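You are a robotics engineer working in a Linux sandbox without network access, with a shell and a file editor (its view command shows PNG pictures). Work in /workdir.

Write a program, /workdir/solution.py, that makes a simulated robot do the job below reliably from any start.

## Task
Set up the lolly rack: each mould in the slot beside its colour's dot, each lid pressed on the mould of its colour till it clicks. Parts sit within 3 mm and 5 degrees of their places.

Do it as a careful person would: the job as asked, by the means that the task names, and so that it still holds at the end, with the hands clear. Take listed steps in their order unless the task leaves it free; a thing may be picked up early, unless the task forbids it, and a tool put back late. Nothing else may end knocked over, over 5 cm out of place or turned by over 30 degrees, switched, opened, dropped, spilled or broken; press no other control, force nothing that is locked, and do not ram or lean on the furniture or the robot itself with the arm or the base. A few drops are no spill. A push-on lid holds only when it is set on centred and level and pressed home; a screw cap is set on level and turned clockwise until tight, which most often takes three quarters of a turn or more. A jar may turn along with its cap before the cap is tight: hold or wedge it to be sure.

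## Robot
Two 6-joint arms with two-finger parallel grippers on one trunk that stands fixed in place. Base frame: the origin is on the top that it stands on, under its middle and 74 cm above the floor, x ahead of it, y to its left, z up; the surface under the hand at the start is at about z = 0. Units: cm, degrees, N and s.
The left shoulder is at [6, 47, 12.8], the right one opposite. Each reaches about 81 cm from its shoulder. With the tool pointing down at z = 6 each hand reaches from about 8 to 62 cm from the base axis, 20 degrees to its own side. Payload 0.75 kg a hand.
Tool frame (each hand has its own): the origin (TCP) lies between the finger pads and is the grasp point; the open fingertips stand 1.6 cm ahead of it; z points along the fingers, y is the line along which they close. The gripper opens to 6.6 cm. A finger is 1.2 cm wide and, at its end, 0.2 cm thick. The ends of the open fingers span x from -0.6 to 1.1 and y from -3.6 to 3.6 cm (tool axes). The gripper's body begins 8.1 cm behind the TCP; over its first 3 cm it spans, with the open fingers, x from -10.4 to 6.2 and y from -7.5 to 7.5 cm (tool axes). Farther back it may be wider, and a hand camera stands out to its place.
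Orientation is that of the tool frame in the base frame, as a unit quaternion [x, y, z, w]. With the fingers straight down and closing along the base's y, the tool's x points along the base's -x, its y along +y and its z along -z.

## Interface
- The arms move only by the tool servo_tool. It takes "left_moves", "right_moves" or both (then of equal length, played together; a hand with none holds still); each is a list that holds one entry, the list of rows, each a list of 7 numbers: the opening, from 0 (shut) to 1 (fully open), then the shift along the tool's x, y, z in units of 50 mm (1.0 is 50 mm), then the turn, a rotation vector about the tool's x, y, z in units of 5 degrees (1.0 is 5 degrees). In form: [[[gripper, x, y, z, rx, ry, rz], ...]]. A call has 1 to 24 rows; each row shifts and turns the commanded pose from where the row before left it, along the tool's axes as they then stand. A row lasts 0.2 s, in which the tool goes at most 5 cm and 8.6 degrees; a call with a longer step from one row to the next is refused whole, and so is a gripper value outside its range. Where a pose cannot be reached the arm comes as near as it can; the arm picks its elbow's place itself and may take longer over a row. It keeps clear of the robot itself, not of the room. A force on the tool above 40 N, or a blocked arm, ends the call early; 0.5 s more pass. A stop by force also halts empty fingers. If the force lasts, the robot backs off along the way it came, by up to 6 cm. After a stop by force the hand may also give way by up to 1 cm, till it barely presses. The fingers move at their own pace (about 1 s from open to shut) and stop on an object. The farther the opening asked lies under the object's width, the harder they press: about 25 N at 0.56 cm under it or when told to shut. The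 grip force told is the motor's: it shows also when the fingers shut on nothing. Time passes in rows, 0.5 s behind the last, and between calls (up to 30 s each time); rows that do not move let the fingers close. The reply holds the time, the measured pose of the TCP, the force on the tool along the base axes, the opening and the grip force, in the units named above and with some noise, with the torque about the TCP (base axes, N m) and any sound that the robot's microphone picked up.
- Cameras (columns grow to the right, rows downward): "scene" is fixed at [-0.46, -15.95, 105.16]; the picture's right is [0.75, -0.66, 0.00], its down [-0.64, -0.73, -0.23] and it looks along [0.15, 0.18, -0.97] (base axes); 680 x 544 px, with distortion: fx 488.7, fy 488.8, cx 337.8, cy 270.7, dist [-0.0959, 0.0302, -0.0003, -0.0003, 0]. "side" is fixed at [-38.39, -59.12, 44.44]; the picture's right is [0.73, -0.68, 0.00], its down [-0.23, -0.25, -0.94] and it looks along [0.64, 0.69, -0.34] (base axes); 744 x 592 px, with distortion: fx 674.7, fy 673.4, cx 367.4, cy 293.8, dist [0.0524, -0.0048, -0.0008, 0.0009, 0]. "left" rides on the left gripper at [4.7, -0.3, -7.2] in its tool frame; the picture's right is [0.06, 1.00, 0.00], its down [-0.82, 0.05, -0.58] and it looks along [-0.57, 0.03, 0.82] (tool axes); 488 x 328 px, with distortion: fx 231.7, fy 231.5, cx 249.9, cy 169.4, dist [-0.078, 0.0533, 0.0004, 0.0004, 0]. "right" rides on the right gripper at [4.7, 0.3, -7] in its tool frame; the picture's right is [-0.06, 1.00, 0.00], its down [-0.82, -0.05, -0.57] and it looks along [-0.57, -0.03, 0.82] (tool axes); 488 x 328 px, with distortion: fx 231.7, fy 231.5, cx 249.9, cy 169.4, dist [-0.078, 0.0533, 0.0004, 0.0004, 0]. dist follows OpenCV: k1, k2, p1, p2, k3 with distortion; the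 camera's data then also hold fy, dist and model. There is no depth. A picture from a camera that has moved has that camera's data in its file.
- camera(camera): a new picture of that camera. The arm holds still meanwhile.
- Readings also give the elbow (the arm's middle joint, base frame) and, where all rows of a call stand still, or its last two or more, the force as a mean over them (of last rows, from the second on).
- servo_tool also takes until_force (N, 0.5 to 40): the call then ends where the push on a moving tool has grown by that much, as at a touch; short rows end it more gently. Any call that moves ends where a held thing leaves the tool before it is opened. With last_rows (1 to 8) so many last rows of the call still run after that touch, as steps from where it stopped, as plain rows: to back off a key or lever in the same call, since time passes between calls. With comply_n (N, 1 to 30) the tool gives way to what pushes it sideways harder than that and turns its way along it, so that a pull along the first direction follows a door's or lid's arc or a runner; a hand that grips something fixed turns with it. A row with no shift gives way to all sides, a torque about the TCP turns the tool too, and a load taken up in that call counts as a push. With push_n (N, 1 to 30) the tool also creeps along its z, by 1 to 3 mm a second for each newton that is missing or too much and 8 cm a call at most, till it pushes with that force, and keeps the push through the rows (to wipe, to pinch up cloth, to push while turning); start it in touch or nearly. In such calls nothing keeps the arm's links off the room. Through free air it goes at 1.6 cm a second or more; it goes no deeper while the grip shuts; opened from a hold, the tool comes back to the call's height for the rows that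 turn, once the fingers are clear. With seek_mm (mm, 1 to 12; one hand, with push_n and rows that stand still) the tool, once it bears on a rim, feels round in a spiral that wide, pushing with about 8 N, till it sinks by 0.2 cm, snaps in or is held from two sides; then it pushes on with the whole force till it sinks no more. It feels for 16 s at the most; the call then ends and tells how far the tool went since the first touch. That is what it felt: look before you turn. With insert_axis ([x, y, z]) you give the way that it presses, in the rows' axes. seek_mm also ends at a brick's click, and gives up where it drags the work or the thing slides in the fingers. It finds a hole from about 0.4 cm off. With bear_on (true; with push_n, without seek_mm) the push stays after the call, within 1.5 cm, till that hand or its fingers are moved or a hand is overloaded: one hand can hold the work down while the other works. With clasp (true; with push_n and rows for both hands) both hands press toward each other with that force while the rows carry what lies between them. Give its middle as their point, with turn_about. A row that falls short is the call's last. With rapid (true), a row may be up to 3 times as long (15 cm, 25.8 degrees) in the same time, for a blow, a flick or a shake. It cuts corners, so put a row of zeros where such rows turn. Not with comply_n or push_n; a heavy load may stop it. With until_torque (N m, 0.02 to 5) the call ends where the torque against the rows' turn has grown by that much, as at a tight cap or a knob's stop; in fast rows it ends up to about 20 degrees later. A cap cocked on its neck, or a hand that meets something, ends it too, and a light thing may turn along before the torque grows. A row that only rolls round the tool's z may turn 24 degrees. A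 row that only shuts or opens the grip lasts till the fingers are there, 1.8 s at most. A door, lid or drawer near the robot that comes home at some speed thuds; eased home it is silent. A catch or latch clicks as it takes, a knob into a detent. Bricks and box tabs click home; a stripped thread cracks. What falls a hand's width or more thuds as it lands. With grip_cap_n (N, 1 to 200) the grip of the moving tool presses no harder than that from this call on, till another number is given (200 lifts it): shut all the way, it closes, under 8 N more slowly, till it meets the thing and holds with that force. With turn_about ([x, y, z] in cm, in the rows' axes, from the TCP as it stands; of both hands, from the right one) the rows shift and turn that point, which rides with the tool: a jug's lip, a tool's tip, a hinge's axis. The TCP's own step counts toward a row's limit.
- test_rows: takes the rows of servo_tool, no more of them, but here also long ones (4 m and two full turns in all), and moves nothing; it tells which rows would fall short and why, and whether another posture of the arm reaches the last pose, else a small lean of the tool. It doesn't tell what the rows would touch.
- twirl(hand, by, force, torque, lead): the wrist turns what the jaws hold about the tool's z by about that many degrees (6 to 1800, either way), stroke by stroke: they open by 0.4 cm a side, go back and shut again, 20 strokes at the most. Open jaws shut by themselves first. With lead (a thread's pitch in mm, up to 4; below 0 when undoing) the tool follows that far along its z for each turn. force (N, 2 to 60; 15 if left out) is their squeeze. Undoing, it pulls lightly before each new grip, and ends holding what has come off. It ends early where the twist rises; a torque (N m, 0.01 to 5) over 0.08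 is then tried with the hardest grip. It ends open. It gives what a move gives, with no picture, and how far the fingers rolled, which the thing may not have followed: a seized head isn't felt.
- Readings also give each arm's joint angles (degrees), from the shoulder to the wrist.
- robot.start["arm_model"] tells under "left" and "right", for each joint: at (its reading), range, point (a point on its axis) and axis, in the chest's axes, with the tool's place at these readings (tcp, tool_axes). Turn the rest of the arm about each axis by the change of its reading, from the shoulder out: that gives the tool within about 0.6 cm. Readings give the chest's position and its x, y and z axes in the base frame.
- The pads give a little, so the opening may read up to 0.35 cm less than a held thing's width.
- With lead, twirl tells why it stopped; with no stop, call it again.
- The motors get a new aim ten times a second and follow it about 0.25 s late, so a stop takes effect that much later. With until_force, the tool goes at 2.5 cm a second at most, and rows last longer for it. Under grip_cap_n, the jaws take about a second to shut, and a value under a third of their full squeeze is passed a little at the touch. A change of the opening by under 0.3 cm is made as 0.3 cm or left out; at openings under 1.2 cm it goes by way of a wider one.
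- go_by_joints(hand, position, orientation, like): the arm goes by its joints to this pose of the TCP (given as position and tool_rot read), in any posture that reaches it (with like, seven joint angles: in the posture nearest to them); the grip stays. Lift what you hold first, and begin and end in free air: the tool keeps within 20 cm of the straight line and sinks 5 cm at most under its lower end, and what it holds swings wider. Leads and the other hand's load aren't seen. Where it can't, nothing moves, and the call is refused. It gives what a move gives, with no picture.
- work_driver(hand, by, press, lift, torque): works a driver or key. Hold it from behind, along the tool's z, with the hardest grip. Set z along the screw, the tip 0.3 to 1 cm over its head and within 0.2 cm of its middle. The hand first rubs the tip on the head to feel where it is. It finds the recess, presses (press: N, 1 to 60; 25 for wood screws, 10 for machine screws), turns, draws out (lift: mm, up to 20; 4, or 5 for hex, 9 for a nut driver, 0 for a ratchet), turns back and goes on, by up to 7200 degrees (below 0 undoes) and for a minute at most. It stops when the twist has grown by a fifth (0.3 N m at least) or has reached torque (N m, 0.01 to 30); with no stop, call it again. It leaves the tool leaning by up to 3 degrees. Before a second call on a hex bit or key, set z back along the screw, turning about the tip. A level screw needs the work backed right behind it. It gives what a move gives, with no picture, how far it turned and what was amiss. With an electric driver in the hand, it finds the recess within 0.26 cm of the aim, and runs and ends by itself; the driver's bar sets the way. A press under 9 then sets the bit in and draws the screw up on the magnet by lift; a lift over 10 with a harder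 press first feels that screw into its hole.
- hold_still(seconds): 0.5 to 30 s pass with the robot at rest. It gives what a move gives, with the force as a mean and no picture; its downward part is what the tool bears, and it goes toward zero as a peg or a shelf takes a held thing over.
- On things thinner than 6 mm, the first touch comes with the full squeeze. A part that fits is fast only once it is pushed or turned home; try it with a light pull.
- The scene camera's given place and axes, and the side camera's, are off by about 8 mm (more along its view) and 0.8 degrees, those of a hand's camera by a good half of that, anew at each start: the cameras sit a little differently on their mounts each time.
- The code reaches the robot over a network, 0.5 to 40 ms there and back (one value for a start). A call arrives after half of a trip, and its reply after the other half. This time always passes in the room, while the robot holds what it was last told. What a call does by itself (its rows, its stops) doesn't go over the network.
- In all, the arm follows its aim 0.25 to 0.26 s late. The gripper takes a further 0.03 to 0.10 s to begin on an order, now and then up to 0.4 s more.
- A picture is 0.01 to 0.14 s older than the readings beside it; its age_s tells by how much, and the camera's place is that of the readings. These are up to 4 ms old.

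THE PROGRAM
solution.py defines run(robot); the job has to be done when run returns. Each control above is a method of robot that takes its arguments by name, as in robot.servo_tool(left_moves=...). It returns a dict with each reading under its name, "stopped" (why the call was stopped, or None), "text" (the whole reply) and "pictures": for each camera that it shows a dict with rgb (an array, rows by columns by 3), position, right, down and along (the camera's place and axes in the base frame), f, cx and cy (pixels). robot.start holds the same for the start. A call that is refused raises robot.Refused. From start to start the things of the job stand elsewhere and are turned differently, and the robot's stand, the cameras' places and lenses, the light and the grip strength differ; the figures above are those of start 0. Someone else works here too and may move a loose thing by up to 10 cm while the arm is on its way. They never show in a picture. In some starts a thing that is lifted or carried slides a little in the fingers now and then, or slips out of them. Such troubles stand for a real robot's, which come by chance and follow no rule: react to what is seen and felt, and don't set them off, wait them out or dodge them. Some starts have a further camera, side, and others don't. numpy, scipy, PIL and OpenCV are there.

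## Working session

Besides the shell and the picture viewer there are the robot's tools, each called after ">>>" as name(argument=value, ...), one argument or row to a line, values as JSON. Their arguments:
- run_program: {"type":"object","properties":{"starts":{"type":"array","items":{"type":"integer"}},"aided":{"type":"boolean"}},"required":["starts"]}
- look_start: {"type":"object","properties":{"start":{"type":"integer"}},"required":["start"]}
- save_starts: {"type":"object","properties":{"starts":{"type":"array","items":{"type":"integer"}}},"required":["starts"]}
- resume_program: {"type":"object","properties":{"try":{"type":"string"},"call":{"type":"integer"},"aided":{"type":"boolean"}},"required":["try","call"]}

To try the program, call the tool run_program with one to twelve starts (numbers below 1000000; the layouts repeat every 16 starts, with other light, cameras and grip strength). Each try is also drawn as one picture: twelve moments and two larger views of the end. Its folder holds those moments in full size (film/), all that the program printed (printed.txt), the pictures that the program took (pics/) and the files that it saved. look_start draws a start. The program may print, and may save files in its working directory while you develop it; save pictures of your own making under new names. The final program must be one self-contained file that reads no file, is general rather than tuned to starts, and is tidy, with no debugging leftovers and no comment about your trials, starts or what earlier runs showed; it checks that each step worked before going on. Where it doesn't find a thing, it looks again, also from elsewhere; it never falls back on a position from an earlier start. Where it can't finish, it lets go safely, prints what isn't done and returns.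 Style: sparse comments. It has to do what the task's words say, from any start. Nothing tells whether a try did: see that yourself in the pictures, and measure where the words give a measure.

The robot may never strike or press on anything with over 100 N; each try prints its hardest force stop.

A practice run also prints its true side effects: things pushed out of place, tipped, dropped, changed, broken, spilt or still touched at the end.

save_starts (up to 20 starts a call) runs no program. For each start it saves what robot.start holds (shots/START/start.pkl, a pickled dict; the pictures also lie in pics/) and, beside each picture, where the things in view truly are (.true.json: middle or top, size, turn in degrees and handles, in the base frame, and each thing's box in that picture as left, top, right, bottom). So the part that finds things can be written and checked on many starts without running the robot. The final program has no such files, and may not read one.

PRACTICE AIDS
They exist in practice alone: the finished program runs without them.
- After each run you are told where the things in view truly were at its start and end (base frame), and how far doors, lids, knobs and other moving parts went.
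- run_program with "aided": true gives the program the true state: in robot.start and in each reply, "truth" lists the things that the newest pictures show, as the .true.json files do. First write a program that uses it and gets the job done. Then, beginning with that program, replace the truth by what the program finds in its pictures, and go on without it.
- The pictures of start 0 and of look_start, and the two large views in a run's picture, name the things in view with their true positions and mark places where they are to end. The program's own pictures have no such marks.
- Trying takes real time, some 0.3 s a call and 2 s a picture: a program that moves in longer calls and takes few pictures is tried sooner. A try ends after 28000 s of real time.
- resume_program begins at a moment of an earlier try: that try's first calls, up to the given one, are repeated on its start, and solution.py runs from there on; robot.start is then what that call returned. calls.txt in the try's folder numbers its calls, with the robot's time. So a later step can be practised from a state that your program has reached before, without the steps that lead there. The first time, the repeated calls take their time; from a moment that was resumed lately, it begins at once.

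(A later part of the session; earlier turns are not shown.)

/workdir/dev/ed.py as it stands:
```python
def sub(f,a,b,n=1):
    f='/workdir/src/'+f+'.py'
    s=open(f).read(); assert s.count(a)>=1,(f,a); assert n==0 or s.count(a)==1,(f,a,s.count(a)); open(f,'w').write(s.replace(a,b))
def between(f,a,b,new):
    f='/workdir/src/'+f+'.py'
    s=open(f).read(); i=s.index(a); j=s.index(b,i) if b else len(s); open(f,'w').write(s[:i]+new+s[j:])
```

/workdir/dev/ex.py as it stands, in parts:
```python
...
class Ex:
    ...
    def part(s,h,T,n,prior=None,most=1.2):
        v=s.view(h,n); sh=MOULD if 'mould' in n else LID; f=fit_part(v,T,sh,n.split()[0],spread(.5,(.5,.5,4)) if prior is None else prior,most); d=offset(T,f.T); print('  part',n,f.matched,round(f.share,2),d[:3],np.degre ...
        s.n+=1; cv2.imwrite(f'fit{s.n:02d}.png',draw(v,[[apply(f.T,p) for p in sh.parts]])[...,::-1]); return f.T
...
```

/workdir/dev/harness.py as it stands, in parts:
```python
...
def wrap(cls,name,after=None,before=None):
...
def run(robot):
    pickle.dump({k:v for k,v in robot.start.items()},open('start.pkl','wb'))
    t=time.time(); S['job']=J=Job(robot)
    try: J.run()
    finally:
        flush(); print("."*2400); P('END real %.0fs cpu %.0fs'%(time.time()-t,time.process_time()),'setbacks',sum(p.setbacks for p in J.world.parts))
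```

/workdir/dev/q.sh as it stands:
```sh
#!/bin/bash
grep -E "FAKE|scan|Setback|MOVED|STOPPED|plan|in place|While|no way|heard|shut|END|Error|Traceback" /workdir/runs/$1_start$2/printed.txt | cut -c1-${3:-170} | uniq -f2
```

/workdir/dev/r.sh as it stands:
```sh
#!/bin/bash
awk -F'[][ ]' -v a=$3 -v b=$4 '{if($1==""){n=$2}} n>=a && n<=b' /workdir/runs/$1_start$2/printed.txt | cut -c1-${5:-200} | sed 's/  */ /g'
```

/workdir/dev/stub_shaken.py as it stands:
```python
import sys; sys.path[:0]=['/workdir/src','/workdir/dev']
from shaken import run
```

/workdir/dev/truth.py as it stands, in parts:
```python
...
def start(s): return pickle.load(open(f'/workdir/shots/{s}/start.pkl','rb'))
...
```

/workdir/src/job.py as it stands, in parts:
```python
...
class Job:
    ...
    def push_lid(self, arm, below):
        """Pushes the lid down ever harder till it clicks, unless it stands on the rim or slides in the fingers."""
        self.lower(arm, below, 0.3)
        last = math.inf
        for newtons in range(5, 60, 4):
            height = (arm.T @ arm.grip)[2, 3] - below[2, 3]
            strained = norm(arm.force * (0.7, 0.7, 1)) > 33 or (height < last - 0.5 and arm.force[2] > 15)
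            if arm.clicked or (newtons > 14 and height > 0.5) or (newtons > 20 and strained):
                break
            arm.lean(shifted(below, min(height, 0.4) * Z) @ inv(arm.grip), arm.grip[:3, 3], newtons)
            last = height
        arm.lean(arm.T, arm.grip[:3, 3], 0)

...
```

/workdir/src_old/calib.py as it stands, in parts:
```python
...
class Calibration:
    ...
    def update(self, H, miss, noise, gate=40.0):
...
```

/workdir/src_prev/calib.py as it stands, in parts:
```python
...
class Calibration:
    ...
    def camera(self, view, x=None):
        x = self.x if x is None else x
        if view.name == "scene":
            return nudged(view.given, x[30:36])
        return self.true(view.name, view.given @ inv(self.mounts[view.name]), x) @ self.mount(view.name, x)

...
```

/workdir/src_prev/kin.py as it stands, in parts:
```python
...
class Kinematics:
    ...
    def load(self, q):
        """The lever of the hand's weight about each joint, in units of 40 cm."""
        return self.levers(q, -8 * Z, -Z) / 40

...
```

>>> resume_program(
  try="020_start89",
  call=353,
  aided=true,
)

```text
start 89: the program crashed; ended at 552 s after 0 calls; force stops 0; side effects: none; picture: runs/023_start89/film.png
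truly, at the start (base frame, cm): lolly rack middle [25.6, 17.6, 4.1], turned -15.0 degrees; red mould middle [52.4, 37.6, 4.4], turned 139.0 degrees; yellow mould middle [26.8, 33.7, 4.4], turned 30.0 degrees; green mould middle [16.1, 31.2, 4.4], turned 140.0 degrees; blue mould middle [32.1, 54.2, 4.4], turned -108.0 degrees; red lid middle [23.9, -7.9, 1.8], turned 26.0 degrees; yellow lid middle [25.1, -35.8, 1.8], turned -90.0 degrees; green lid middle [38.9, -25.0, 6.7], turned -139.0 degrees; blue lid middle [19.0, -20.5, 1.8], turned -89.0 degrees; lid holder middle [26.6, -26.3, 3.4], turned -62.0 degrees; leaflet middle [58.4, 4.1, 13.3], turned -100.0 degrees
truly, at the end (base frame, cm): lolly rack middle [25.6, 17.6, 4.1], turned -15.0 degrees; red mould middle [20.5, 15.8, 5.0], turned 167.0 degrees; yellow mould middle [29.1, 13.6, 5.0], turned -16.0 degrees; green mould middle [22.0, 21.7, 5.0], turned 165.0 degrees; blue mould middle [30.8, 19.3, 5.0], turned 165.0 degrees; red lid middle [23.9, -7.9, 1.8], turned 26.0 degrees; yellow lid middle [25.1, -35.8, 1.8], turned -90.0 degrees; green lid middle [38.9, -25.0, 6.7], turned -139.0 degrees; blue lid middle [30.8, 19.3, 9.0], turned -14.0 degrees; lid holder middle [26.6, -26.3, 3.4], turned -62.0 degrees
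Traceback (most recent call last):
  File "/workdir/dev/harness.py", line 101, in run
    t=time.time(); S['job']=J=Job(robot)
                              ~~~^^^^^^^
  File "/workdir/src/job.py", line 9, in __init__
    self.world = World(robot)
                 ~~~~~^^^^^^^
  File "/workdir/src/world.py", line 37, in __init__
    self.link, self.calibration = Link(robot), Calibration(robot.start)
                                               ~~~~~~~~~~~^^^^^^^^^^^^^
  File "/workdir/src/calib.py", line 16, in __init__
    self.mounts = {h: inv(tool_pose(start, h)) @ View(h, start["pictures"][h]).given for h in HANDS}
                                                         ~~~~~~~~~~~~~~~~~^^^
KeyError: 'left'
```

```bash
cd /workdir; cat solution.py; grep -n "start\[" src/*.py; cat > dev/stub_resume.py <<'E'
import sys; sys.path[:0]=['/workdir/src','/workdir/dev']
import harness,pickle
def run(robot):
    s=dict(robot.start); s['pictures']={}
    for c in ('left','right'):
        r=robot.camera(camera=c); s['pictures'].update(r['pictures'])
    print(sorted(s))
    if 'arm_model' not in s: s['arm_model']=pickle.load(open('/workdir/runs/020_start89/start.pkl','rb'))['arm_model']
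    robot.start=s
    harness.run(robot)
E
cp dev/stub_resume.py solution.py; sed -n 1,50p src/kin.py
```

```text
import sys; sys.path[:0]=['/workdir/src','/workdir/dev']
from harness import run
src/calib.py:16:        self.mounts = {h: inv(tool_pose(start, h)) @ View(h, start["pictures"][h]).given for h in HANDS}
src/kin.py:13:        model, chest = start["arm_model"][hand], pose(np.array(start["chest axes"]).T, start["chest position"])
from shapes import *


def tool_pose(reply, hand):
    return pose(Rotation.from_quat(reply[hand + "_tool_rot"]).as_matrix(), reply[hand + "_position"])


class Kinematics:
    """A six-joint arm with a spherical wrist. Joints, in degrees: heading, upper arm from the upright,
    elbow, forearm roll, wrist bend, tool spin. Only elbow-up postures with a bent wrist are used."""

    def __init__(self, start, hand):
        model, chest = start["arm_model"][hand], pose(np.array(start["chest axes"]).T, start["chest position"])
        at, limits = np.array(model["at"]), np.array(model["range"])
        points = apply(chest, model["point"])
        self.shoulder, elbow, wrist = points[1], points[3], points[5]
        self.upper, self.fore = norm(elbow - self.shoulder), norm(wrist - elbow)
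        self.hand = norm(apply(chest, model["tcp"]) - wrist)
        out = np.cross(chest[:3, :3] @ model["axis"][1], Z)
        upper, fore = (math.degrees(math.atan2(v @ out, v[2])) for v in (elbow - self.shoulder, wrist - elbow))
        self.limits = np.array([(-135, 135), limits[1] + upper - at[1], (8, limits[3][1] + fore - upper - at[3]),
                                (-140, 140), (14, limits[5][1]), limits[6]], float)
        self.base = placed(pose(p=self.shoulder * (1, 1, 0)), ARM_BASE)

    @staticmethod
    def link(heading, lean):
        """The axes of a link: under it, to its side and along it."""
        out = np.cos(heading) * X + np.sin(heading) * Y
        return (out * np.cos(lean) - Z * np.sin(lean), np.cos(heading) * Y - np.sin(heading) * X,
                out * np.sin(lean) + Z * np.cos(lean))

    def frames(self, q):
        """The poses of the upper arm, the forearm and the tool, and the axis of the wrist's bend."""
        heading, upper, bow, roll, bend, spin = np.moveaxis(np.radians(q), -1, 0)[..., None]
        first = pose(np.stack(self.link(heading, upper), -1), self.shoulder)
        under, side, along = self.link(heading, upper + bow)
        elbow = self.shoulder + self.upper * first[..., :3, 2]
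        pin = side * np.cos(roll) - under * np.sin(roll)
        toward = under * np.cos(roll) + side * np.sin(roll)
        z = along * np.cos(bend) + toward * np.sin(bend)
        across = toward * np.cos(bend) - along * np.sin(bend)
        axes = np.stack([across * np.cos(spin) + pin * np.sin(spin), pin * np.cos(spin) - across * np.sin(spin), z], -1)
        return (first, pose(np.stack([under, side, along], -1), elbow),
                pose(axes, elbow + self.fore * along + self.hand * z), pin)

    def forward(self, q):
        return self.frames(q)[2]

    def levers(self, q, point, force):
        """The torque about each joint of a force at a point of the tool."""
```

>>> resume_program(
  try="020_start89",
  call=353,
  aided=true,
)

```text
start 89: the program ran to its end; ended at 1307 s after 435 calls; force stops 0; side effects: none; picture: runs/024_start89/film.png
truly, at the start (base frame, cm): lolly rack middle [25.6, 17.6, 4.1], turned -15.0 degrees; red mould middle [52.4, 37.6, 4.4], turned 139.0 degrees; yellow mould middle [26.8, 33.7, 4.4], turned 30.0 degrees; green mould middle [16.1, 31.2, 4.4], turned 140.0 degrees; blue mould middle [32.1, 54.2, 4.4], turned -108.0 degrees; red lid middle [23.9, -7.9, 1.8], turned 26.0 degrees; yellow lid middle [25.1, -35.8, 1.8], turned -90.0 degrees; green lid middle [38.9, -25.0, 6.7], turned -139.0 degrees; blue lid middle [19.0, -20.5, 1.8], turned -89.0 degrees; lid holder middle [26.6, -26.3, 3.4], turned -62.0 degrees; leaflet middle [58.4, 4.1, 13.3], turned -100.0 degrees
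truly, at the end (base frame, cm): lolly rack middle [25.6, 17.6, 4.1], turned -15.0 degrees; red mould middle [20.4, 15.9, 5.0], turned 166.0 degrees; yellow mould middle [29.1, 13.5, 5.0], turned -15.0 degrees; green mould middle [22.0, 21.7, 5.0], turned 165.0 degrees; blue mould middle [30.8, 19.3, 5.0], turned 165.0 degrees; red lid middle [20.4, 15.9, 8.9], turned -14.0 degrees; yellow lid middle [29.1, 13.5, 8.9], turned -15.0 degrees; green lid middle [22.0, 21.7, 8.9], turned -15.0 degrees; blue lid middle [30.8, 19.3, 9.0], turned -14.0 degrees; lid holder middle [26.6, -26.3, 3.4], turned -62.0 degrees
bm:? bl:31,19/1 
Not in place: blue mould, blue lid.
.............................................................................................................................................................................................................................................................................................................................................................................................................................................................................................................................................................................................................................................................................................................................................................................................................................................................................................................................................................................................................................................................................................................................................................................................................................................................................................................................................................................................................................................................................................................................................................................................................................................................................................................................................................................................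...................................................................................................................................................................................................................................................................................................................................................................................................................................................................................................................................................................................................................................................................................................
[433 1307s] END real 701s cpu 59s setbacks 12
```

```bash
cd /workdir; dev/q.sh 024 89 130 | head -50; grep -m6 survey runs/024_start89/printed.txt | cut -c1-200
```

```text
[37 628s] plan blue mould pick L Hy0 > fit
Setback with the blue mould: it is not where it was.
[50 653s] plan blue mould pick L Hy0 > fit
Setback with the blue mould: it is not where it was.
[70 688s] plan blue mould pick L Hy-7 > fit
Setback with the blue mould: it is not where it was.
[83 709s] plan red mould pick L Hy0 > fit
The red mould is in place.
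Setback with the blue mould: it is nowhere to be seen.
[255 1054s] plan green lid pick R Hx45 > fit
[266 1072s]    shut 1.67
[268 1074s] plan green lid fit
[305 1126s]     heard: snap
[306 1127s]    !!MOVED green mould [22.0, 21.7, 5.0] -> [22.0, 21.8, 5.8] 165.0 2
[307 1128s]    !!MOVED green mould [22.0, 21.8, 5.8] -> [22.0, 21.7, 5.0] 165.0 0
The green lid is in place.
[314 1140s] plan yellow lid pick R Tx-120 > hand over L Hy7 > fit
[327 1156s]    shut 0.99
[329 1159s] plan yellow lid hand over L Hy7 > fit
[341 1177s]    shut 1.09
[345 1185s] plan yellow lid fit
[361 1210s]     heard: snap
The yellow lid is in place.
[369 1220s] plan red lid pick R Tx90 > hand over L Hy0 > fit
[380 1235s]    shut 0.99
[382 1238s] plan red lid hand over L Hy0 > fit
[397 1257s]    shut 1.09
[401 1265s] plan red lid fit
[425 1298s]     heard: snap
The red lid is in place.
Not in place: blue mould, blue lid.
[433 1307s] END real 701s cpu 59s setbacks 12
[6 556s] survey bm:30,21/3 rm:20,18/4 bl:? gl:39,-23/3 yl:25,-34/105 rl:24,-6/105 
[37 628s] survey bm:30,20/3 rm:20,16/4 bl:? gl:39,-25/3 yl:25,-36/105 rl:24,-8/105 
[50 653s] survey bm:30,20/2 rm:20,16/4 bl:? gl:39,-25/3 yl:25,-36/105 rl:24,-8/105 
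[62 673s] survey bm:31,20/19 rm:20,16/4 bl:? gl:39,-25/3 yl:25,-36/105 rl:24,-8/105 
[83 709s] survey bm:? rm:20,16/4 bl:31,19/2 gl:39,-25/3 yl:25,-36/105 rl:24,-8/105 
[93 732s] survey bm:? bl:31,19/1 gl:39,-25/3 yl:25,-36/105 rl:24,-8/105 
```

```bash
cd /workdir; dev/r.sh 024 89 296 310 170; cat >> dev/stub_resume.py <<'E'
def known(s,*a):
    if s.world.dots:
        for m in s.world.moulds.values(): m.home=True
harness.wrap(harness.Finder,'find_rack',known)
E
cp dev/stub_resume.py solution.py
```

```text
[296 1113s] rack right True share 0.62 n 48 moved [-0. 0.06 -0.1 0.89 0.16 0.12]
[296 1113s] held green lid q 0.68 w 1.87 change [-0.03 -0.01 0.01 0.72 0.03 0.28] vs Hx45 [-0.19 0.11 0.13 0.28 0.42 0.58] true [22.0, 21.8, 10.1] yaw -15.0 t
[297 1115s] down z 12.7 F [-0.8 -5.1 -2.7] off [ 0. 0.16 1.12 0.6 0.05 -0.11]
[298 1116s] lean 5 F [0.74 2.46 1.24] off [ 0.02 0.1 0.95 0.45 0.07 -0.12] h 1.36
[299 1118s] lean 9 F [-0.77 -3.48 -0.12] off [-0.09 0.03 0.22 -0.44 0.23 -0.18] h 0.62
[300 1119s] lean 13 F [0.58 0.42 4.39] off [-0.06 -0.01 -0.05 -0.8 0.28 -0.17] h 0.35
[301 1120s] lean 17 F [-0.57 -3.49 7.67] off [-0.09 -0.09 -0.05 -1.07 0.21 -0.13] h 0.29
[302 1122s] lean 21 F [ 1.31 5.5 13.39] off [-0.06 -0.05 -0.04 -0.83 0.07 -0.09] h 0.25
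[303 1123s] lean 25 F [ 1.53 4.47 15.8 ] off [-0.08 -0.05 -0.02 -0.87 0.31 0.01] h 0.23
[304 1124s] lean 29 F [ 2.83 9.25 18.43] off [-0.09 -0.1 -0.01 -0.87 0.31 0.01] h 0.21
[305 1126s] heard: snap
[305 1126s] lean 33 F [ 1.03 2.47 19.95] off [-0.08 -0.16 -0.04 -1.14 0.24 0.05] h 0.16
[306 1127s] !!MOVED green mould [22.0, 21.7, 5.0] -> [22.0, 21.8, 5.8] 165.0 2
[306 1127s] lean 0 F [-1.78 -8.56 -2.42] off [ 0.04 0.11 0.8 0.33 -0.02 -0.07] h 0.97
[307 1128s] !!MOVED green mould [22.0, 21.8, 5.8] -> [22.0, 21.7, 5.0] 165.0 0
[309 1130s] rack right False share 0.00 n 0 moved [0. 0. 0. 0. 0. 0.]
The green lid is in place.
```

>>> resume_program(
  try="020_start89",
  call=353,
  aided=true,
)

```text
start 89: the program ran to its end; ended at 1066 s after 346 calls; force stops 1, the hardest at 40 N; side effects: none; picture: runs/025_start89/film.png
truly, at the start (base frame, cm): lolly rack middle [25.6, 17.6, 4.1], turned -15.0 degrees; red mould middle [52.4, 37.6, 4.4], turned 139.0 degrees; yellow mould middle [26.8, 33.7, 4.4], turned 30.0 degrees; green mould middle [16.1, 31.2, 4.4], turned 140.0 degrees; blue mould middle [32.1, 54.2, 4.4], turned -108.0 degrees; red lid middle [23.9, -7.9, 1.8], turned 26.0 degrees; yellow lid middle [25.1, -35.8, 1.8], turned -90.0 degrees; green lid middle [38.9, -25.0, 6.7], turned -139.0 degrees; blue lid middle [19.0, -20.5, 1.8], turned -89.0 degrees; lid holder middle [26.6, -26.3, 3.4], turned -62.0 degrees; leaflet middle [58.4, 4.1, 13.3], turned -100.0 degrees
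truly, at the end (base frame, cm): lolly rack middle [25.6, 17.4, 4.1], turned -15.0 degrees; red mould middle [20.4, 15.7, 5.0], turned 165.0 degrees; yellow mould middle [29.2, 13.4, 5.0], turned -14.0 degrees; green mould middle [22.1, 21.5, 5.0], turned 165.0 degrees; blue mould middle [30.7, 19.2, 5.0], turned 165.0 degrees; red lid middle [20.4, 15.7, 8.9], turned -14.0 degrees; yellow lid middle [29.2, 13.4, 8.9], turned -14.0 degrees; green lid middle [22.1, 21.5, 8.9], turned -14.0 degrees; blue lid middle [30.7, 19.2, 8.9], turned -15.0 degrees; lid holder middle [26.6, -26.3, 3.4], turned -62.0 degrees
-0.   -0.02]
[344 1066s] survey  
The rack is set up.
............................................................................................................................................................................................................................................................................................................................................................................................................................................................................................................................................................................................................................................................................................................................................................................................................................................................................................................................................................................................................................................................................................................................................................................................................................................................................................................................................................................................................................................................................................................................................................................................................................................................................................................................................................................................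....................................................................................................................................................................................................................................................................................................................................................................................................................................................................................................................................................................................................................................................................................................
[344 1066s] END real 557s cpu 34s setbacks 1
```

```bash
cd /workdir; dev/q.sh 025 89 150 | head -50; n=$(grep -m1 STOPPED runs/025_start89/printed.txt | sed 's/\[\([0-9]*\) .*/\1/'); dev/r.sh 025 89 36 48 150;  dev/r.sh 025 89 $((n-22)) $((n+2)) 170
```

```text
The blue mould is in place.
[41 631s] plan blue lid pick L Hy0 > fit
[54 651s]    shut 1.09
[56 653s] plan blue lid fit
[100 716s]     heard: snap
The blue lid is in place.
[108 726s] plan green lid pick R Hx45 > fit
[127 752s]    shut 1.67
[129 755s] plan green lid fit
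[161 801s]    STOPPED stopped in row 4 (right hand): the force on the tool passed its limit at 40 N (the readings are from after the stop); the comman
Setback with the green lid: the right arm was stopped: stopped in row 4 (right hand): the force on the tool passed its limit at 40 N (the readings are
[170 814s] plan green lid fit
[212 876s]     heard: snap
[213 878s]    !!MOVED green mould [22.0, 21.3, 5.0] -> [22.1, 21.5, 5.6] 165.0 1
[214 879s]    !!MOVED green mould [22.1, 21.5, 5.6] -> [22.1, 21.5, 5.0] 165.0 0
The green lid is in place.
[221 890s] plan yellow lid pick R Tx-120 > hand over L Hy7 > fit
[238 913s]    shut 0.99
[240 916s] plan yellow lid hand over L Hy7 > fit
[258 942s]    shut 1.09
[262 950s] plan yellow lid fit
[278 975s]     heard: snap
The yellow lid is in place.
[286 985s] plan red lid pick R Tx90 > hand over L Hy0 > fit
[299 1002s]    shut 0.85
[301 1005s] plan red lid hand over L Hy0 > fit
[315 1023s]    shut 1.09
[319 1031s] plan red lid fit
[336 1056s]     heard: snap
The red lid is in place.
[344 1066s] END real 557s cpu 34s setbacks 1
[36 624s] rack scene True share 0.99 n 157 moved [-0.02 0.05 0.34 -0.02 0. 0.06]
[36 624s] leaflet False share 0.37 [0. 0. 0. 0. 0. 0.]
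[36 624s] survey bl:? gl:39,-25/3 yl:25,-36/105 rl:24,-8/106 
The blue mould is in place.
[39 626s] rack scene True share 0.99 n 157 moved [-0.02 0.02 0.17 -0.01 -0. 0.03]
[39 626s] survey bl:? gl:39,-25/3 yl:25,-36/105 rl:24,-8/106 
[41 631s] locate blue lid q 0.90 (array([31.52, 18.72, 8.44]), 3) False true [30.8, 19.3, 9.0] yaw -14.0 tilt 0
[41 631s] plan blue lid pick L Hy0 > fit
[44 638s] locate blue lid q 0.73 (array([30.85, 19.16, 8.88]), 1) 1.09 true [30.8, 19.3, 9.0] yaw -14.0 tilt 0
[44 638s] rack left True share 0.97 n 96 moved [ 0.06 0. -0.04 -0.03 -0.11 -0.02]
[46 641s] locate blue lid q 0.84 (array([30.86, 19.18, 8.78]), 3) 0.22 true [30.8, 19.3, 9.0] yaw -14.0 tilt 0
[46 641s] rack left True share 0.99 n 156 moved [ 0.02 -0.01 0.01 0.02 0.01 0.05]
[46 641s] plan blue lid pick L Hy0 > fit
[145 779s] settle 7 calls [ 0.04 0.36 -0.09] -> [ 0. -0.04 0.16 -1.3 0.4 -0.12]
[146 779s] rack right True share 0.82 n 49 moved [ 0.09 -0.19 0.11 0.04 0.75 0.28]
[146 779s] held green lid q 0.70 w 1.90 change [ 0. 0.02 0.02 0.26 -0.01 0.13] vs Hx45 [-0.02 0.13 -0.05 0.67 1.33 0.65] true [22.1, 21.3, 10.4] yaw -15.0 ti
[147 781s] down z 12.9 F [0.9 4.7 1.8] off [ 0.05 0.1 0.05 -0. 0. 0.01]
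[148 783s] lean 5 F [0.09 2.58 6.11] off [ 0.03 0.12 -0.01 -0.03 -0.27 0.24] h 0.34
[149 784s] lean 9 F [-0.21 0.89 7.31] off [ 0.01 0.1 -0.01 -0.17 -0.3 0.59] h 0.33
[150 786s] lean 13 F [ 0.9 4.76 11.7 ] off [ 0.01 0.09 -0.01 -0.24 -0.49 0.41] h 0.32
[151 787s] lean 17 F [-0.31 -0.11 12.84] off [-0.03 0.04 0. -0.42 -0.49 0.49] h 0.32
[152 788s] lean 21 F [ 0.89 3.96 16.49] off [-0.02 -0.05 0. -0.54 -0.52 0.39] h 0.32
[153 790s] lean 25 F [ 0.69 5.93 19.44] off [-0.02 -0.07 -0.01 -0.54 -0.52 0.39] h 0.31
[154 791s] lean 29 F [ 1.23 6.02 23.03] off [-0.02 -0.08 -0.01 -0.6 -0.44 0.42] h 0.30
[155 792s] lean 33 F [ 1.23 6.75 24.58] off [-0.02 -0.09 0. -0.6 -0.44 0.42] h 0.30
[156 794s] lean 37 F [ 0. 3.29 23.86] off [-0.05 -0.13 0.01 -0.9 -0.22 0.4 ] h 0.31
[157 795s] lean 41 F [ 0.5 4.39 28.01] off [-0.04 -0.14 -0.01 -0.84 -0.3 0.37] h 0.30
[158 796s] lean 45 F [ 1.39 7.51 30.23] off [-0.05 -0.2 -0.09 -0.93 -0.18 0.34] h 0.21
[159 798s] lean 49 F [ 1.41 8.53 30.98] off [-0.07 -0.29 -0.23 -1.37 -0.14 0.16] h -0.02
[160 799s] lean 53 F [ 1.49 7.16 31.65] off [-0.11 -0.38 -0.24 -1.75 0.05 0.48] h -0.26
[161 801s] STOPPED stopped in row 4 (right hand): the force on the tool passed its limit at 40 N (the readings are from after the stop); the commanded pose is now the 
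Setback with the green lid: the right arm was stopped: stopped in row 4 (right hand): the force on the tool passed its limit at 40 N (the readings are from after the stop
```

```bash
cd /workdir; cat > /tmp/e.py <<'E'
import sys; sys.path.insert(0,'/workdir/dev')
from ed import *
sub('job','        last = math.inf\n        for newtons','        last, most = math.inf, min(29 + 2 * arm.part.misses, 34)\n        for newtons')
sub('job','(0.7, 0.7, 1)) > 33 or','(0.7, 0.7, 1)) > most or')
E
python3 /tmp/e.py; sed -i 's/print("."\*2400)/print("."*1900)/' dev/harness.py; cp dev/stub_shaken.py solution.py; python3 -c "
import sys; sys.path[:0]=['src','dev']; import shaken"
```

```text
(no output)
```

>>> run_program(
  starts=[108,110,111,112,113,114,115,116,117,118,120,124],
  aided=true,
)

```text
start 108: the program ran to its end; ended at 883 s after 553 calls; force stops 0; side effects: none; picture: runs/026_start108/film.png
truly, at the start (base frame, cm): lolly rack middle [26.9, -11.0, 4.1], turned 128.0 degrees; red mould middle [50.4, 21.5, 4.4], turned -174.0 degrees; yellow mould middle [22.0, 8.3, 4.4], turned -92.0 degrees; green mould middle [29.6, 22.0, 4.4], turned -53.0 degrees; blue mould middle [19.7, 35.5, 4.4], turned 108.0 degrees; red lid middle [38.6, -33.1, 6.5], turned 80.0 degrees; yellow lid middle [17.0, -31.3, 1.8], turned 176.0 degrees; green lid middle [48.6, -40.8, 1.8], turned 136.0 degrees; blue lid middle [30.7, -46.3, 1.8], turned 78.0 degrees; leaflet middle [59.1, -3.6, 13.3], turned -92.0 degrees; lid holder middle [33.9, -38.4, 3.4], turned -92.0 degrees
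truly, at the end (base frame, cm): lolly rack middle [26.8, -10.9, 4.1], turned 128.0 degrees; red mould middle [32.0, -12.7, 5.0], turned -52.0 degrees; yellow mould middle [26.4, -5.5, 5.0], turned -52.0 degrees; green mould middle [27.2, -16.4, 5.0], turned -52.0 degrees; blue mould middle [21.6, -9.1, 5.0], turned -52.0 degrees; red lid middle [32.0, -12.7, 8.9], turned 128.0 degrees; yellow lid middle [26.4, -5.5, 8.9], turned -51.0 degrees; green lid middle [27.2, -16.4, 8.9], turned 128.0 degrees; blue lid middle [21.6, -9.1, 8.9], turned 128.0 degrees; lid holder middle [33.9, -38.5, 3.4], turned -92.0 degrees
  heard: snap
[545 872s]    lean 33 F [ 2.35  2.51 17.02] off [-0.04 -0.11 -0.1   0.28 -0.22  0.12] h 0.07
[546 873s]    lean 0 F [0.52 0.66 4.55] off [ 0.01  0.01  0.03 -0.   -0.   -0.  ] h 0.10
[549 876s]    rack right True share 0.95 n 87 moved [-0.06  0.02 -0.05 -0.07 -0.01 -0.04]
[549 876s]    see red lid q 0.76 [-0.02 -0.08 -0.11 -0.01 -0.04 -0.36] true [32.0, -12.7, 8.9] yaw 128.0 tilt 0
The red lid is in place.
[553 883s]    rack scene True share 0.99 n 177 moved [ 0.02 -0.03  0.02 -0.03  0.   -0.03]
[553 883s] survey  
The rack is set up.
...................................................................................................................................................................................................................................................................................................................................................................................................................................................................................................................................................................................................................................................................................................................................................................................................................................................................................................................................................................................................................................................................................................................................................................................................................................................................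.........................................................................................................................................................................................................................................................................................................................................................................................................................................................................................................................................................................................................................................................................................................
[553 883s] END real 1031s cpu 85s setbacks 1

start 110: the program ran to its end; ended at 915 s after 558 calls; force stops 0; side effects: none; picture: runs/026_start110/film.png
truly, at the start (base frame, cm): lolly rack middle [24.7, -15.4, 4.1], turned -178.0 degrees; red mould middle [43.2, 23.7, 4.4], turned 91.0 degrees; yellow mould middle [42.4, 6.5, 4.4], turned -157.0 degrees; green mould middle [15.4, 18.9, 4.4], turned 7.0 degrees; blue mould middle [17.1, 34.7, 4.4], turned -155.0 degrees; red lid middle [37.1, -37.0, 1.8], turned 45.0 degrees; yellow lid middle [19.3, -29.5, 1.8], turned -133.0 degrees; green lid middle [46.9, -37.8, 1.8], turned 88.0 degrees; blue lid middle [29.3, -48.7, 6.7], turned 151.0 degrees; lid holder middle [34.7, -45.1, 3.4], turned -99.0 degrees
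truly, at the end (base frame, cm): lolly rack middle [24.6, -15.1, 4.1], turned -177.0 degrees; red mould middle [28.9, -11.9, 5.0], turned 2.0 degrees; yellow mould middle [20.1, -12.3, 5.0], turned 3.0 degrees; green mould middle [29.3, -17.8, 5.0], turned 3.0 degrees; blue mould middle [20.3, -18.3, 5.0], turned -177.0 degrees; red lid middle [28.9, -11.9, 8.9], turned 2.0 degrees; yellow lid middle [20.1, -12.3, 8.9], turned 3.0 degrees; green lid middle [29.3, -17.8, 8.9], turned 2.0 degrees; blue lid middle [20.3, -18.3, 8.9], turned -177.0 degrees; lid holder middle [34.7, -45.1, 3.4], turned -99.0 degrees
> [28.9, -11.9, 5.5] 2.0 1
[550 904s]    lean 0 F [-1.68  2.73 -1.29] off [-0.02 -0.06  0.42 -0.    0.05 -0.37] h 0.38
[551 905s]    !!MOVED red mould [28.9, -11.9, 5.5] -> [28.9, -11.9, 5.0] 2.0 0
[553 907s]    rack left True share 0.91 n 64 moved [-0.    0.08 -0.02  0.15  0.01  0.42]
[553 907s]    see red lid q 0.77 [-0.11  0.13  0.06  1.83  0.05  0.36] true [28.9, -11.9, 8.9] yaw 2.0 tilt 0
The red lid is in place.
[558 915s]    rack scene True share 0.99 n 131 moved [ 0.03  0.16 -0.06 -0.07  0.01 -0.04]
[558 915s] survey  
The rack is set up.
.........................................................................................................................................................................................................................................................................................................................................................................................................................................................................................................................................................................................................................................................................................................................................................................................................................................................................................................................................................................................................................................................................................................................................................................................................................................................................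...................................................................................................................................................................................................................................................................................................................................................................................................................................................................................................................................................................................................................................................................................................
[558 915s] END real 1117s cpu 104s setbacks 3

start 111: the program ran to its end; ended at 1026 s after 665 calls; force stops 0; side effects: none; picture: runs/026_start111/film.png
truly, at the start (base frame, cm): lolly rack middle [25.9, -7.5, 4.1], turned -50.0 degrees; red mould middle [35.5, 29.3, 4.4], turned -78.0 degrees; yellow mould middle [34.7, 8.5, 4.4], turned 170.0 degrees; green mould middle [13.7, 12.4, 4.4], turned -119.0 degrees; blue mould middle [14.4, 32.1, 4.4], turned 69.0 degrees; red lid middle [37.1, -33.5, 1.8], turned 86.0 degrees; yellow lid middle [19.9, -34.6, 1.8], turned -176.0 degrees; green lid middle [47.4, -36.9, 1.8], turned 162.0 degrees; blue lid middle [29.5, -43.0, 6.8], turned -102.0 degrees; lid holder middle [32.5, -43.6, 3.4], turned -102.0 degrees; leaflet middle [54.0, -2.8, 13.3], turned -97.0 degrees
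truly, at the end (base frame, cm): lolly rack middle [25.9, -7.5, 4.1], turned -50.0 degrees; red mould middle [20.6, -5.9, 5.0], turned -50.0 degrees; yellow mould middle [26.5, -12.9, 5.0], turned -50.0 degrees; green mould middle [25.2, -2.2, 5.0], turned -50.0 degrees; blue mould middle [31.1, -8.8, 5.0], turned -50.0 degrees; red lid middle [20.6, -5.9, 8.9], turned 130.0 degrees; yellow lid middle [26.5, -12.9, 8.9], turned -49.0 degrees; green lid middle [25.2, -2.2, 8.9], turned 130.0 degrees; blue lid middle [31.1, -8.8, 8.9], turned -50.0 degrees; lid holder middle [32.4, -43.6, 3.4], turned -102.0 degrees
d: snap
[657 1015s]    lean 25 F [ 2.94 -8.29 17.29] off [ 0.    0.08 -0.07 -0.08 -0.06  0.12] h 0.01
[658 1016s]    lean 0 F [0.01 1.77 0.82] off [ 0.01  0.01  0.04  0.   -0.    0.  ] h 0.05
[661 1019s]    rack left True share 0.95 n 73 moved [ 0.03 -0.06 -0.    0.09  0.1  -0.05]
[661 1019s]    see red lid q 0.78 [-0.08  0.01  0.06  0.18  0.35 -0.03] true [20.6, -5.9, 8.9] yaw 130.0 tilt 0
The red lid is in place.
[665 1026s]    rack scene True share 1.00 n 138 moved [-0.02  0.03 -0.01  0.07 -0.04  0.11]
[665 1026s] survey  
The rack is set up.
.......................................................................................................................................................................................................................................................................................................................................................................................................................................................................................................................................................................................................................................................................................................................................................................................................................................................................................................................................................................................................................................................................................................................................................................................................................................................................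.....................................................................................................................................................................................................................................................................................................................................................................................................................................................................................................................................................................................................................................................................................................
[665 1026s] END real 1193s cpu 104s setbacks 4

start 112: the program ran to its end; ended at 791 s after 509 calls; force stops 0; side effects: none; picture: runs/026_start112/film.png
truly, at the start (base frame, cm): lolly rack middle [30.2, 3.4, 4.1], turned 112.0 degrees; red mould middle [35.2, 36.5, 4.4], turned 84.0 degrees; yellow mould middle [35.4, 25.1, 4.4], turned 31.0 degrees; green mould middle [25.0, 25.8, 4.4], turned -119.0 degrees; blue mould middle [20.7, 36.1, 4.4], turned 38.0 degrees; red lid middle [37.4, -32.8, 6.8], turned -81.0 degrees; yellow lid middle [19.3, -28.9, 1.8], turned -50.0 degrees; green lid middle [41.5, -20.7, 1.8], turned 96.0 degrees; blue lid middle [30.6, -22.6, 1.8], turned -57.0 degrees; lid holder middle [34.4, -33.3, 3.4], turned -81.0 degrees; leaflet middle [61.1, -0.1, 13.3], turned -94.0 degrees
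truly, at the end (base frame, cm): lolly rack middle [30.2, 3.4, 4.1], turned 112.0 degrees; red mould middle [34.6, 0.2, 5.0], turned 112.0 degrees; yellow mould middle [31.2, 8.7, 5.0], turned -68.0 degrees; green mould middle [29.1, -1.9, 5.0], turned -68.0 degrees; blue mould middle [25.6, 6.5, 5.0], turned -68.0 degrees; red lid middle [34.6, 0.2, 8.9], turned -69.0 degrees; yellow lid middle [31.2, 8.7, 8.9], turned 111.0 degrees; green lid middle [29.1, -1.9, 8.9], turned 112.0 degrees; blue lid middle [25.6, 6.5, 8.9], turned 111.0 degrees; lid holder middle [34.4, -33.3, 3.4], turned -81.0 degrees
 780s]     heard: snap
[501 780s]    lean 25 F [ 3.16  4.62 15.56] off [-0.   -0.1  -0.09  0.01 -0.   -0.15] h 0.05
[502 782s]    lean 0 F [1.92 2.85 1.95] off [0.01 0.01 0.01 0.   0.   0.  ] h 0.06
[505 785s]    rack right True share 0.93 n 94 moved [-0.05  0.01  0.05 -0.11 -0.07 -0.05]
[505 785s]    see red lid q 0.80 [-0.1  -0.08  0.11 -0.21  0.46 -0.14] true [34.6, 0.2, 8.9] yaw -69.0 tilt 0
The red lid is in place.
[509 791s]    rack scene True share 0.96 n 162 moved [ 0.04 -0.01  0.01 -0.02  0.06 -0.03]
[509 791s] survey  
The rack is set up.
..............................................................................................................................................................................................................................................................................................................................................................................................................................................................................................................................................................................................................................................................................................................................................................................................................................................................................................................................................................................................................................................................................................................................................................................................................................................................................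..............................................................................................................................................................................................................................................................................................................................................................................................................................................................................................................................................................................................................................................................................................
[509 791s] END real 956s cpu 82s setbacks 2

start 113: the program ran to its end; ended at 1282 s after 786 calls; force stops 0; side effects: none; picture: runs/026_start113/film.png
truly, at the start (base frame, cm): lolly rack middle [25.5, -3.8, 4.1], turned -13.0 degrees; red mould middle [20.8, 26.6, 4.4], turned -155.0 degrees; yellow mould middle [36.2, 24.5, 4.4], turned 92.0 degrees; green mould middle [16.4, 20.2, 4.4], turned 165.0 degrees; blue mould middle [20.1, 39.1, 4.4], turned 50.0 degrees; red lid middle [42.4, -31.0, 6.8], turned -81.0 degrees; yellow lid middle [24.1, -37.7, 1.8], turned 149.0 degrees; green lid middle [48.7, -37.8, 1.8], turned -92.0 degrees; blue lid middle [35.0, -24.6, 1.8], turned 72.0 degrees; leaflet middle [52.1, 7.0, 13.3], turned -84.0 degrees; lid holder middle [39.5, -31.5, 3.4], turned -81.0 degrees
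truly, at the end (base frame, cm): lolly rack middle [25.5, -3.2, 4.1], turned -12.0 degrees; red mould middle [20.6, -5.3, 5.0], turned -12.0 degrees; green mould middle [21.7, 0.7, 5.0], turned 168.0 degrees; blue mould middle [30.5, -1.2, 5.0], turned -11.0 degrees; red lid middle [20.6, -5.3, 8.9], turned 169.0 degrees; yellow lid middle [29.3, -7.0, 8.9], turned -12.0 degrees; green lid middle [21.7, 0.7, 8.9], turned 168.0 degrees; blue lid middle [30.5, -1.2, 8.9], turned 168.0 degrees; lid holder middle [39.4, -31.5, 3.4], turned -81.0 degrees
rd: snap
[777 1270s]    lean 25 F [-0.09  2.   16.03] off [ 0.08 -0.11 -0.05  0.25  0.19 -0.14] h 0.12
[778 1271s]    lean 0 F [-0.42  0.37  3.99] off [0.   0.   0.01 0.13 0.1  0.11] h 0.13
[781 1274s]    rack right True share 0.96 n 109 moved [-0.01 -0.    0.02 -0.14 -0.13  0.04]
[781 1274s]    see red lid q 0.77 [ 0.06 -0.08  0.1   0.12  0.71  0.45] true [20.6, -5.3, 8.9] yaw 169.0 tilt 0
The red lid is in place.
[786 1282s]    rack scene True share 1.00 n 184 moved [-0.02  0.06  0.01  0.01  0.    0.1 ]
[786 1282s] survey  
The rack is set up.
.........................................................................................................................................................................................................................................................................................................................................................................................................................................................................................................................................................................................................................................................................................................................................................................................................................................................................................................................................................................................................................................................................................................................................................................................................................................................................................................................................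...................................................................................................................................................................................................................................................................................................................................................................................................................................................................................................................................................................................................................................
[786 1282s] END real 1591s cpu 146s setbacks 8

start 114: the program ran to its end; ended at 877 s after 547 calls; force stops 0; side effects: none; picture: runs/026_start114/film.png
truly, at the start (base frame, cm): lolly rack middle [30.3, 4.5, 4.1], turned 33.0 degrees; red mould middle [32.4, 43.0, 4.4], turned -154.0 degrees; yellow mould middle [39.1, 25.1, 4.4], turned -94.0 degrees; green mould middle [8.6, 8.5, 4.4], turned 0.0 degrees; blue mould middle [29.1, 22.9, 4.4], turned 54.0 degrees; red lid middle [35.4, -42.6, 1.8], turned -112.0 degrees; yellow lid middle [26.7, -16.3, 1.8], turned 28.0 degrees; green lid middle [47.0, -30.6, 1.8], turned 34.0 degrees; blue lid middle [22.8, -48.3, 1.8], turned -17.0 degrees; leaflet middle [57.0, -4.4, 13.3], turned -92.0 degrees; lid holder middle [29.3, -34.7, 3.4], turned -92.0 degrees
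truly, at the end (base frame, cm): lolly rack middle [30.3, 4.6, 4.1], turned 33.0 degrees; red mould middle [28.1, -0.3, 5.0], turned 33.0 degrees; yellow mould middle [35.6, 4.5, 5.0], turned 33.0 degrees; green mould middle [24.9, 4.8, 5.0], turned -147.0 degrees; blue mould middle [32.4, 9.6, 5.0], turned -147.0 degrees; red lid middle [28.1, -0.3, 8.9], turned -148.0 degrees; yellow lid middle [35.6, 4.5, 8.9], turned 33.0 degrees; green lid middle [24.9, 4.8, 8.9], turned 32.0 degrees; blue lid middle [32.4, 9.6, 8.9], turned -148.0 degrees; lid holder middle [29.3, -34.7, 3.4], turned -92.0 degrees
rd: snap
[538 864s]    lean 25 F [ 3.31 -4.85 18.82] off [ 0.04  0.07 -0.1  -0.26  0.04  0.1 ] h -0.04
[539 866s]    lean 0 F [ 1.38 -1.86  3.1 ] off [-0.01  0.    0.02  0.    0.   -0.  ] h -0.02
[542 869s]    rack left True share 0.96 n 137 moved [ 0.01 -0.03 -0.01  0.1   0.02 -0.01]
[542 869s]    see red lid q 0.81 [-0.01  0.11  0.02  0.09  0.05 -0.2 ] true [28.1, -0.3, 8.9] yaw -148.0 tilt 0
The red lid is in place.
[547 877s]    rack scene True share 1.00 n 176 moved [-0.01  0.04  0.01 -0.06  0.05 -0.01]
[547 877s] survey  
The rack is set up.
................................................................................................................................................................................................................................................................................................................................................................................................................................................................................................................................................................................................................................................................................................................................................................................................................................................................................................................................................................................................................................................................................................................................................................................................................................................................................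............................................................................................................................................................................................................................................................................................................................................................................................................................................................................................................................................................................................................................................................................................
[547 877s] END real 1095s cpu 99s setbacks 4

start 115: the program ran to its end; ended at 654 s after 421 calls; force stops 0; side effects: none; picture: runs/026_start115/film.png
truly, at the start (base frame, cm): lolly rack middle [24.0, 5.9, 4.1], turned -103.0 degrees; red mould middle [28.3, 36.0, 4.4], turned -100.0 degrees; yellow mould middle [31.1, 24.1, 4.4], turned -26.0 degrees; green mould middle [22.5, 25.4, 4.4], turned -98.0 degrees; blue mould middle [20.2, 34.2, 4.4], turned 100.0 degrees; red lid middle [15.8, -26.1, 6.8], turned -89.0 degrees; yellow lid middle [18.9, -11.9, 1.8], turned 107.0 degrees; green lid middle [29.7, -20.4, 1.8], turned -108.0 degrees; blue lid middle [9.8, -26.2, 6.8], turned -89.0 degrees; leaflet middle [50.3, 9.1, 13.3], turned -81.0 degrees; lid holder middle [12.8, -26.1, 3.4], turned -89.0 degrees
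truly, at the end (base frame, cm): lolly rack middle [24.0, 5.9, 4.1], turned -103.0 degrees; red mould middle [22.1, 11.0, 5.0], turned -103.0 degrees; yellow mould middle [20.0, 2.3, 5.0], turned -103.0 degrees; green mould middle [27.9, 9.5, 5.0], turned -103.0 degrees; blue mould middle [25.8, 0.9, 5.0], turned 77.0 degrees; red lid middle [22.1, 11.0, 8.9], turned -103.0 degrees; yellow lid middle [20.0, 2.3, 8.9], turned 77.0 degrees; green lid middle [27.9, 9.5, 8.9], turned 77.0 degrees; blue lid middle [25.8, 0.9, 8.9], turned -103.0 degrees; lid holder middle [12.8, -26.1, 3.4], turned -89.0 degrees
   heard: snap
[412 642s]    lean 25 F [ 2.21  7.45 18.2 ] off [-0.07 -0.06 -0.09 -0.05  0.26 -0.02] h 0.08
[413 643s]    lean 0 F [0.59 0.22 2.22] off [ 0.01 -0.01  0.03 -0.    0.   -0.  ] h 0.11
[416 646s]    rack right True share 0.98 n 42 moved [ 0.    0.01  0.18  0.01 -0.05  0.07]
[416 646s]    see red lid q 0.75 [-0.06 -0.01  0.13 -0.37 -0.35  0.34] true [22.1, 11.0, 8.9] yaw -103.0 tilt 0
The red lid is in place.
[421 654s]    rack scene True share 0.98 n 180 moved [ 0.01  0.01  0.02  0.01  0.02 -0.04]
[421 654s] survey  
The rack is set up.
...........................................................................................................................................................................................................................................................................................................................................................................................................................................................................................................................................................................................................................................................................................................................................................................................................................................................................................................................................................................................................................................................................................................................................................................................................................................................................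.................................................................................................................................................................................................................................................................................................................................................................................................................................................................................................................................................................................................................................................................................................
[421 654s] END real 842s cpu 84s setbacks 2

start 116: the program ran to its end; ended at 964 s after 601 calls; force stops 0; side effects: none; picture: runs/026_start116/film.png
truly, at the start (base frame, cm): lolly rack middle [32.8, 3.6, 4.1], turned -141.0 degrees; red mould middle [35.0, 33.7, 4.4], turned -118.0 degrees; yellow mould middle [42.6, 23.5, 4.4], turned 52.0 degrees; green mould middle [18.7, 25.3, 4.4], turned 129.0 degrees; blue mould middle [24.8, 49.0, 4.4], turned -40.0 degrees; red lid middle [35.5, -21.1, 1.8], turned -137.0 degrees; yellow lid middle [13.7, -29.6, 1.8], turned -142.0 degrees; green lid middle [41.3, -28.4, 1.8], turned 170.0 degrees; blue lid middle [26.9, -18.0, 1.8], turned 55.0 degrees; lid holder middle [25.7, -25.7, 3.4], turned -110.0 degrees; leaflet middle [59.9, 10.8, 13.3], turned -90.0 degrees
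truly, at the end (base frame, cm): lolly rack middle [32.7, 3.6, 4.1], turned -141.0 degrees; red mould middle [34.4, 8.9, 5.0], turned 39.0 degrees; yellow mould middle [27.4, 3.2, 5.0], turned -141.0 degrees; green mould middle [38.1, 4.0, 5.0], turned 39.0 degrees; blue mould middle [31.1, -1.5, 5.0], turned -141.0 degrees; red lid middle [34.4, 8.9, 8.9], turned 39.0 degrees; yellow lid middle [27.4, 3.2, 8.9], turned 39.0 degrees; green lid middle [38.1, 4.0, 8.9], turned 38.0 degrees; blue lid middle [31.1, -1.5, 8.9], turned 39.0 degrees; lid holder middle [25.7, -25.7, 3.4], turned -110.0 degrees
heard: snap
[592 952s]    lean 25 F [ 0.98 -2.49 13.36] off [-0.08 -0.06 -0.08 -0.06  0.13 -0.08] h -0.05
[593 954s]    lean 0 F [-0.31  0.75  1.32] off [ 0.01  0.01  0.05 -0.03  0.1   0.12] h 0.00
[596 956s]    rack left True share 0.99 n 147 moved [-0.03  0.06 -0.03 -0.11  0.06 -0.05]
[596 956s]    see red lid q 0.77 [-0.06  0.13 -0.11  0.03 -0.17 -0.15] true [34.4, 8.9, 8.9] yaw 39.0 tilt 0
The red lid is in place.
[601 964s]    rack scene True share 0.99 n 165 moved [ 0.02  0.    0.06 -0.01 -0.02  0.1 ]
[601 964s] survey  
The rack is set up.
..................................................................................................................................................................................................................................................................................................................................................................................................................................................................................................................................................................................................................................................................................................................................................................................................................................................................................................................................................................................................................................................................................................................................................................................................................................................................................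..........................................................................................................................................................................................................................................................................................................................................................................................................................................................................................................................................................................................................................................................................................
[601 964s] END real 1174s cpu 100s setbacks 3

start 117: the program ran to its end; ended at 1560 s after 925 calls; force stops 0; side effects: none; picture: runs/026_start117/film.png
truly, at the start (base frame, cm): lolly rack middle [29.1, -4.2, 4.1], turned 112.0 degrees; red mould middle [29.3, 32.0, 4.4], turned -31.0 degrees; yellow mould middle [36.0, 14.4, 4.4], turned 177.0 degrees; green mould middle [8.3, 10.4, 4.4], turned -130.0 degrees; blue mould middle [26.1, 43.4, 4.4], turned -33.0 degrees; red lid middle [32.1, -23.4, 1.8], turned -63.0 degrees; yellow lid middle [18.1, -23.0, 1.8], turned -65.0 degrees; green lid middle [44.8, -39.9, 1.8], turned 174.0 degrees; blue lid middle [25.0, -45.1, 1.8], turned -120.0 degrees; lid holder middle [27.2, -30.9, 3.4], turned -93.0 degrees; leaflet middle [52.8, -7.4, 13.3], turned -92.0 degrees
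truly, at the end (base frame, cm): lolly rack middle [29.0, -3.4, 4.1], turned 114.0 degrees; red mould middle [33.5, -6.3, 5.0], turned 114.0 degrees; yellow mould middle [29.9, 2.0, 5.0], turned 114.0 degrees; green mould middle [28.0, -8.7, 5.0], turned -66.0 degrees; blue mould middle [24.5, -0.4, 5.0], turned 114.0 degrees; red lid middle [33.5, -6.3, 8.9], turned -66.0 degrees; yellow lid middle [29.9, 2.0, 8.9], turned 114.0 degrees; green lid middle [28.0, -8.7, 8.9], turned 114.0 degrees; blue lid middle [24.5, -0.4, 8.9], turned 115.0 degrees; lid holder middle [27.2, -30.9, 3.4], turned -93.0 degrees; leaflet middle [52.8, -7.4, 13.3], turned -92.0 degrees
-0.01  0.03  0.06] h 0.01
[916 1546s]    lean 0 F [ 1.94 -3.87  5.39] off [ 0.02 -0.01  0.04 -0.23 -0.14 -0.07] h 0.05
[919 1550s]    rack left True share 0.90 n 35 moved [-0.05  0.01  0.01  0.24  0.26  0.05]
[919 1550s]    see red lid q 0.75 [-0.1  -0.03 -0.08  0.72  0.23 -0.28] true [33.5, -6.3, 8.9] yaw -66.0 tilt 0
The red lid is in place.
[919 1550s] FAKE rack hidden from the scene camera
[923 1556s] survey  
[925 1560s]    rack left True share 1.00 n 120 moved [ 0.05  0.05  0.05 -0.05 -0.02 -0.08]
[925 1560s] scan True
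The rack is set up.
............................................................................................................................................................................................................................................................................................................................................................................................................................................................................................................................................................................................................................................................................................................................................................................................................................................................................................................................................................................................................................................................................................................................................................................................................................................................................................................................................................................................................................................................................................................................................................................................................................................................................................................................................................................................................................................................................................................................................................................
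[925 1560s] END real 1788s cpu 169s setbacks 12

start 118: the program ran to its end; ended at 1021 s after 635 calls; force stops 0; side effects: none; picture: runs/026_start118/film.png
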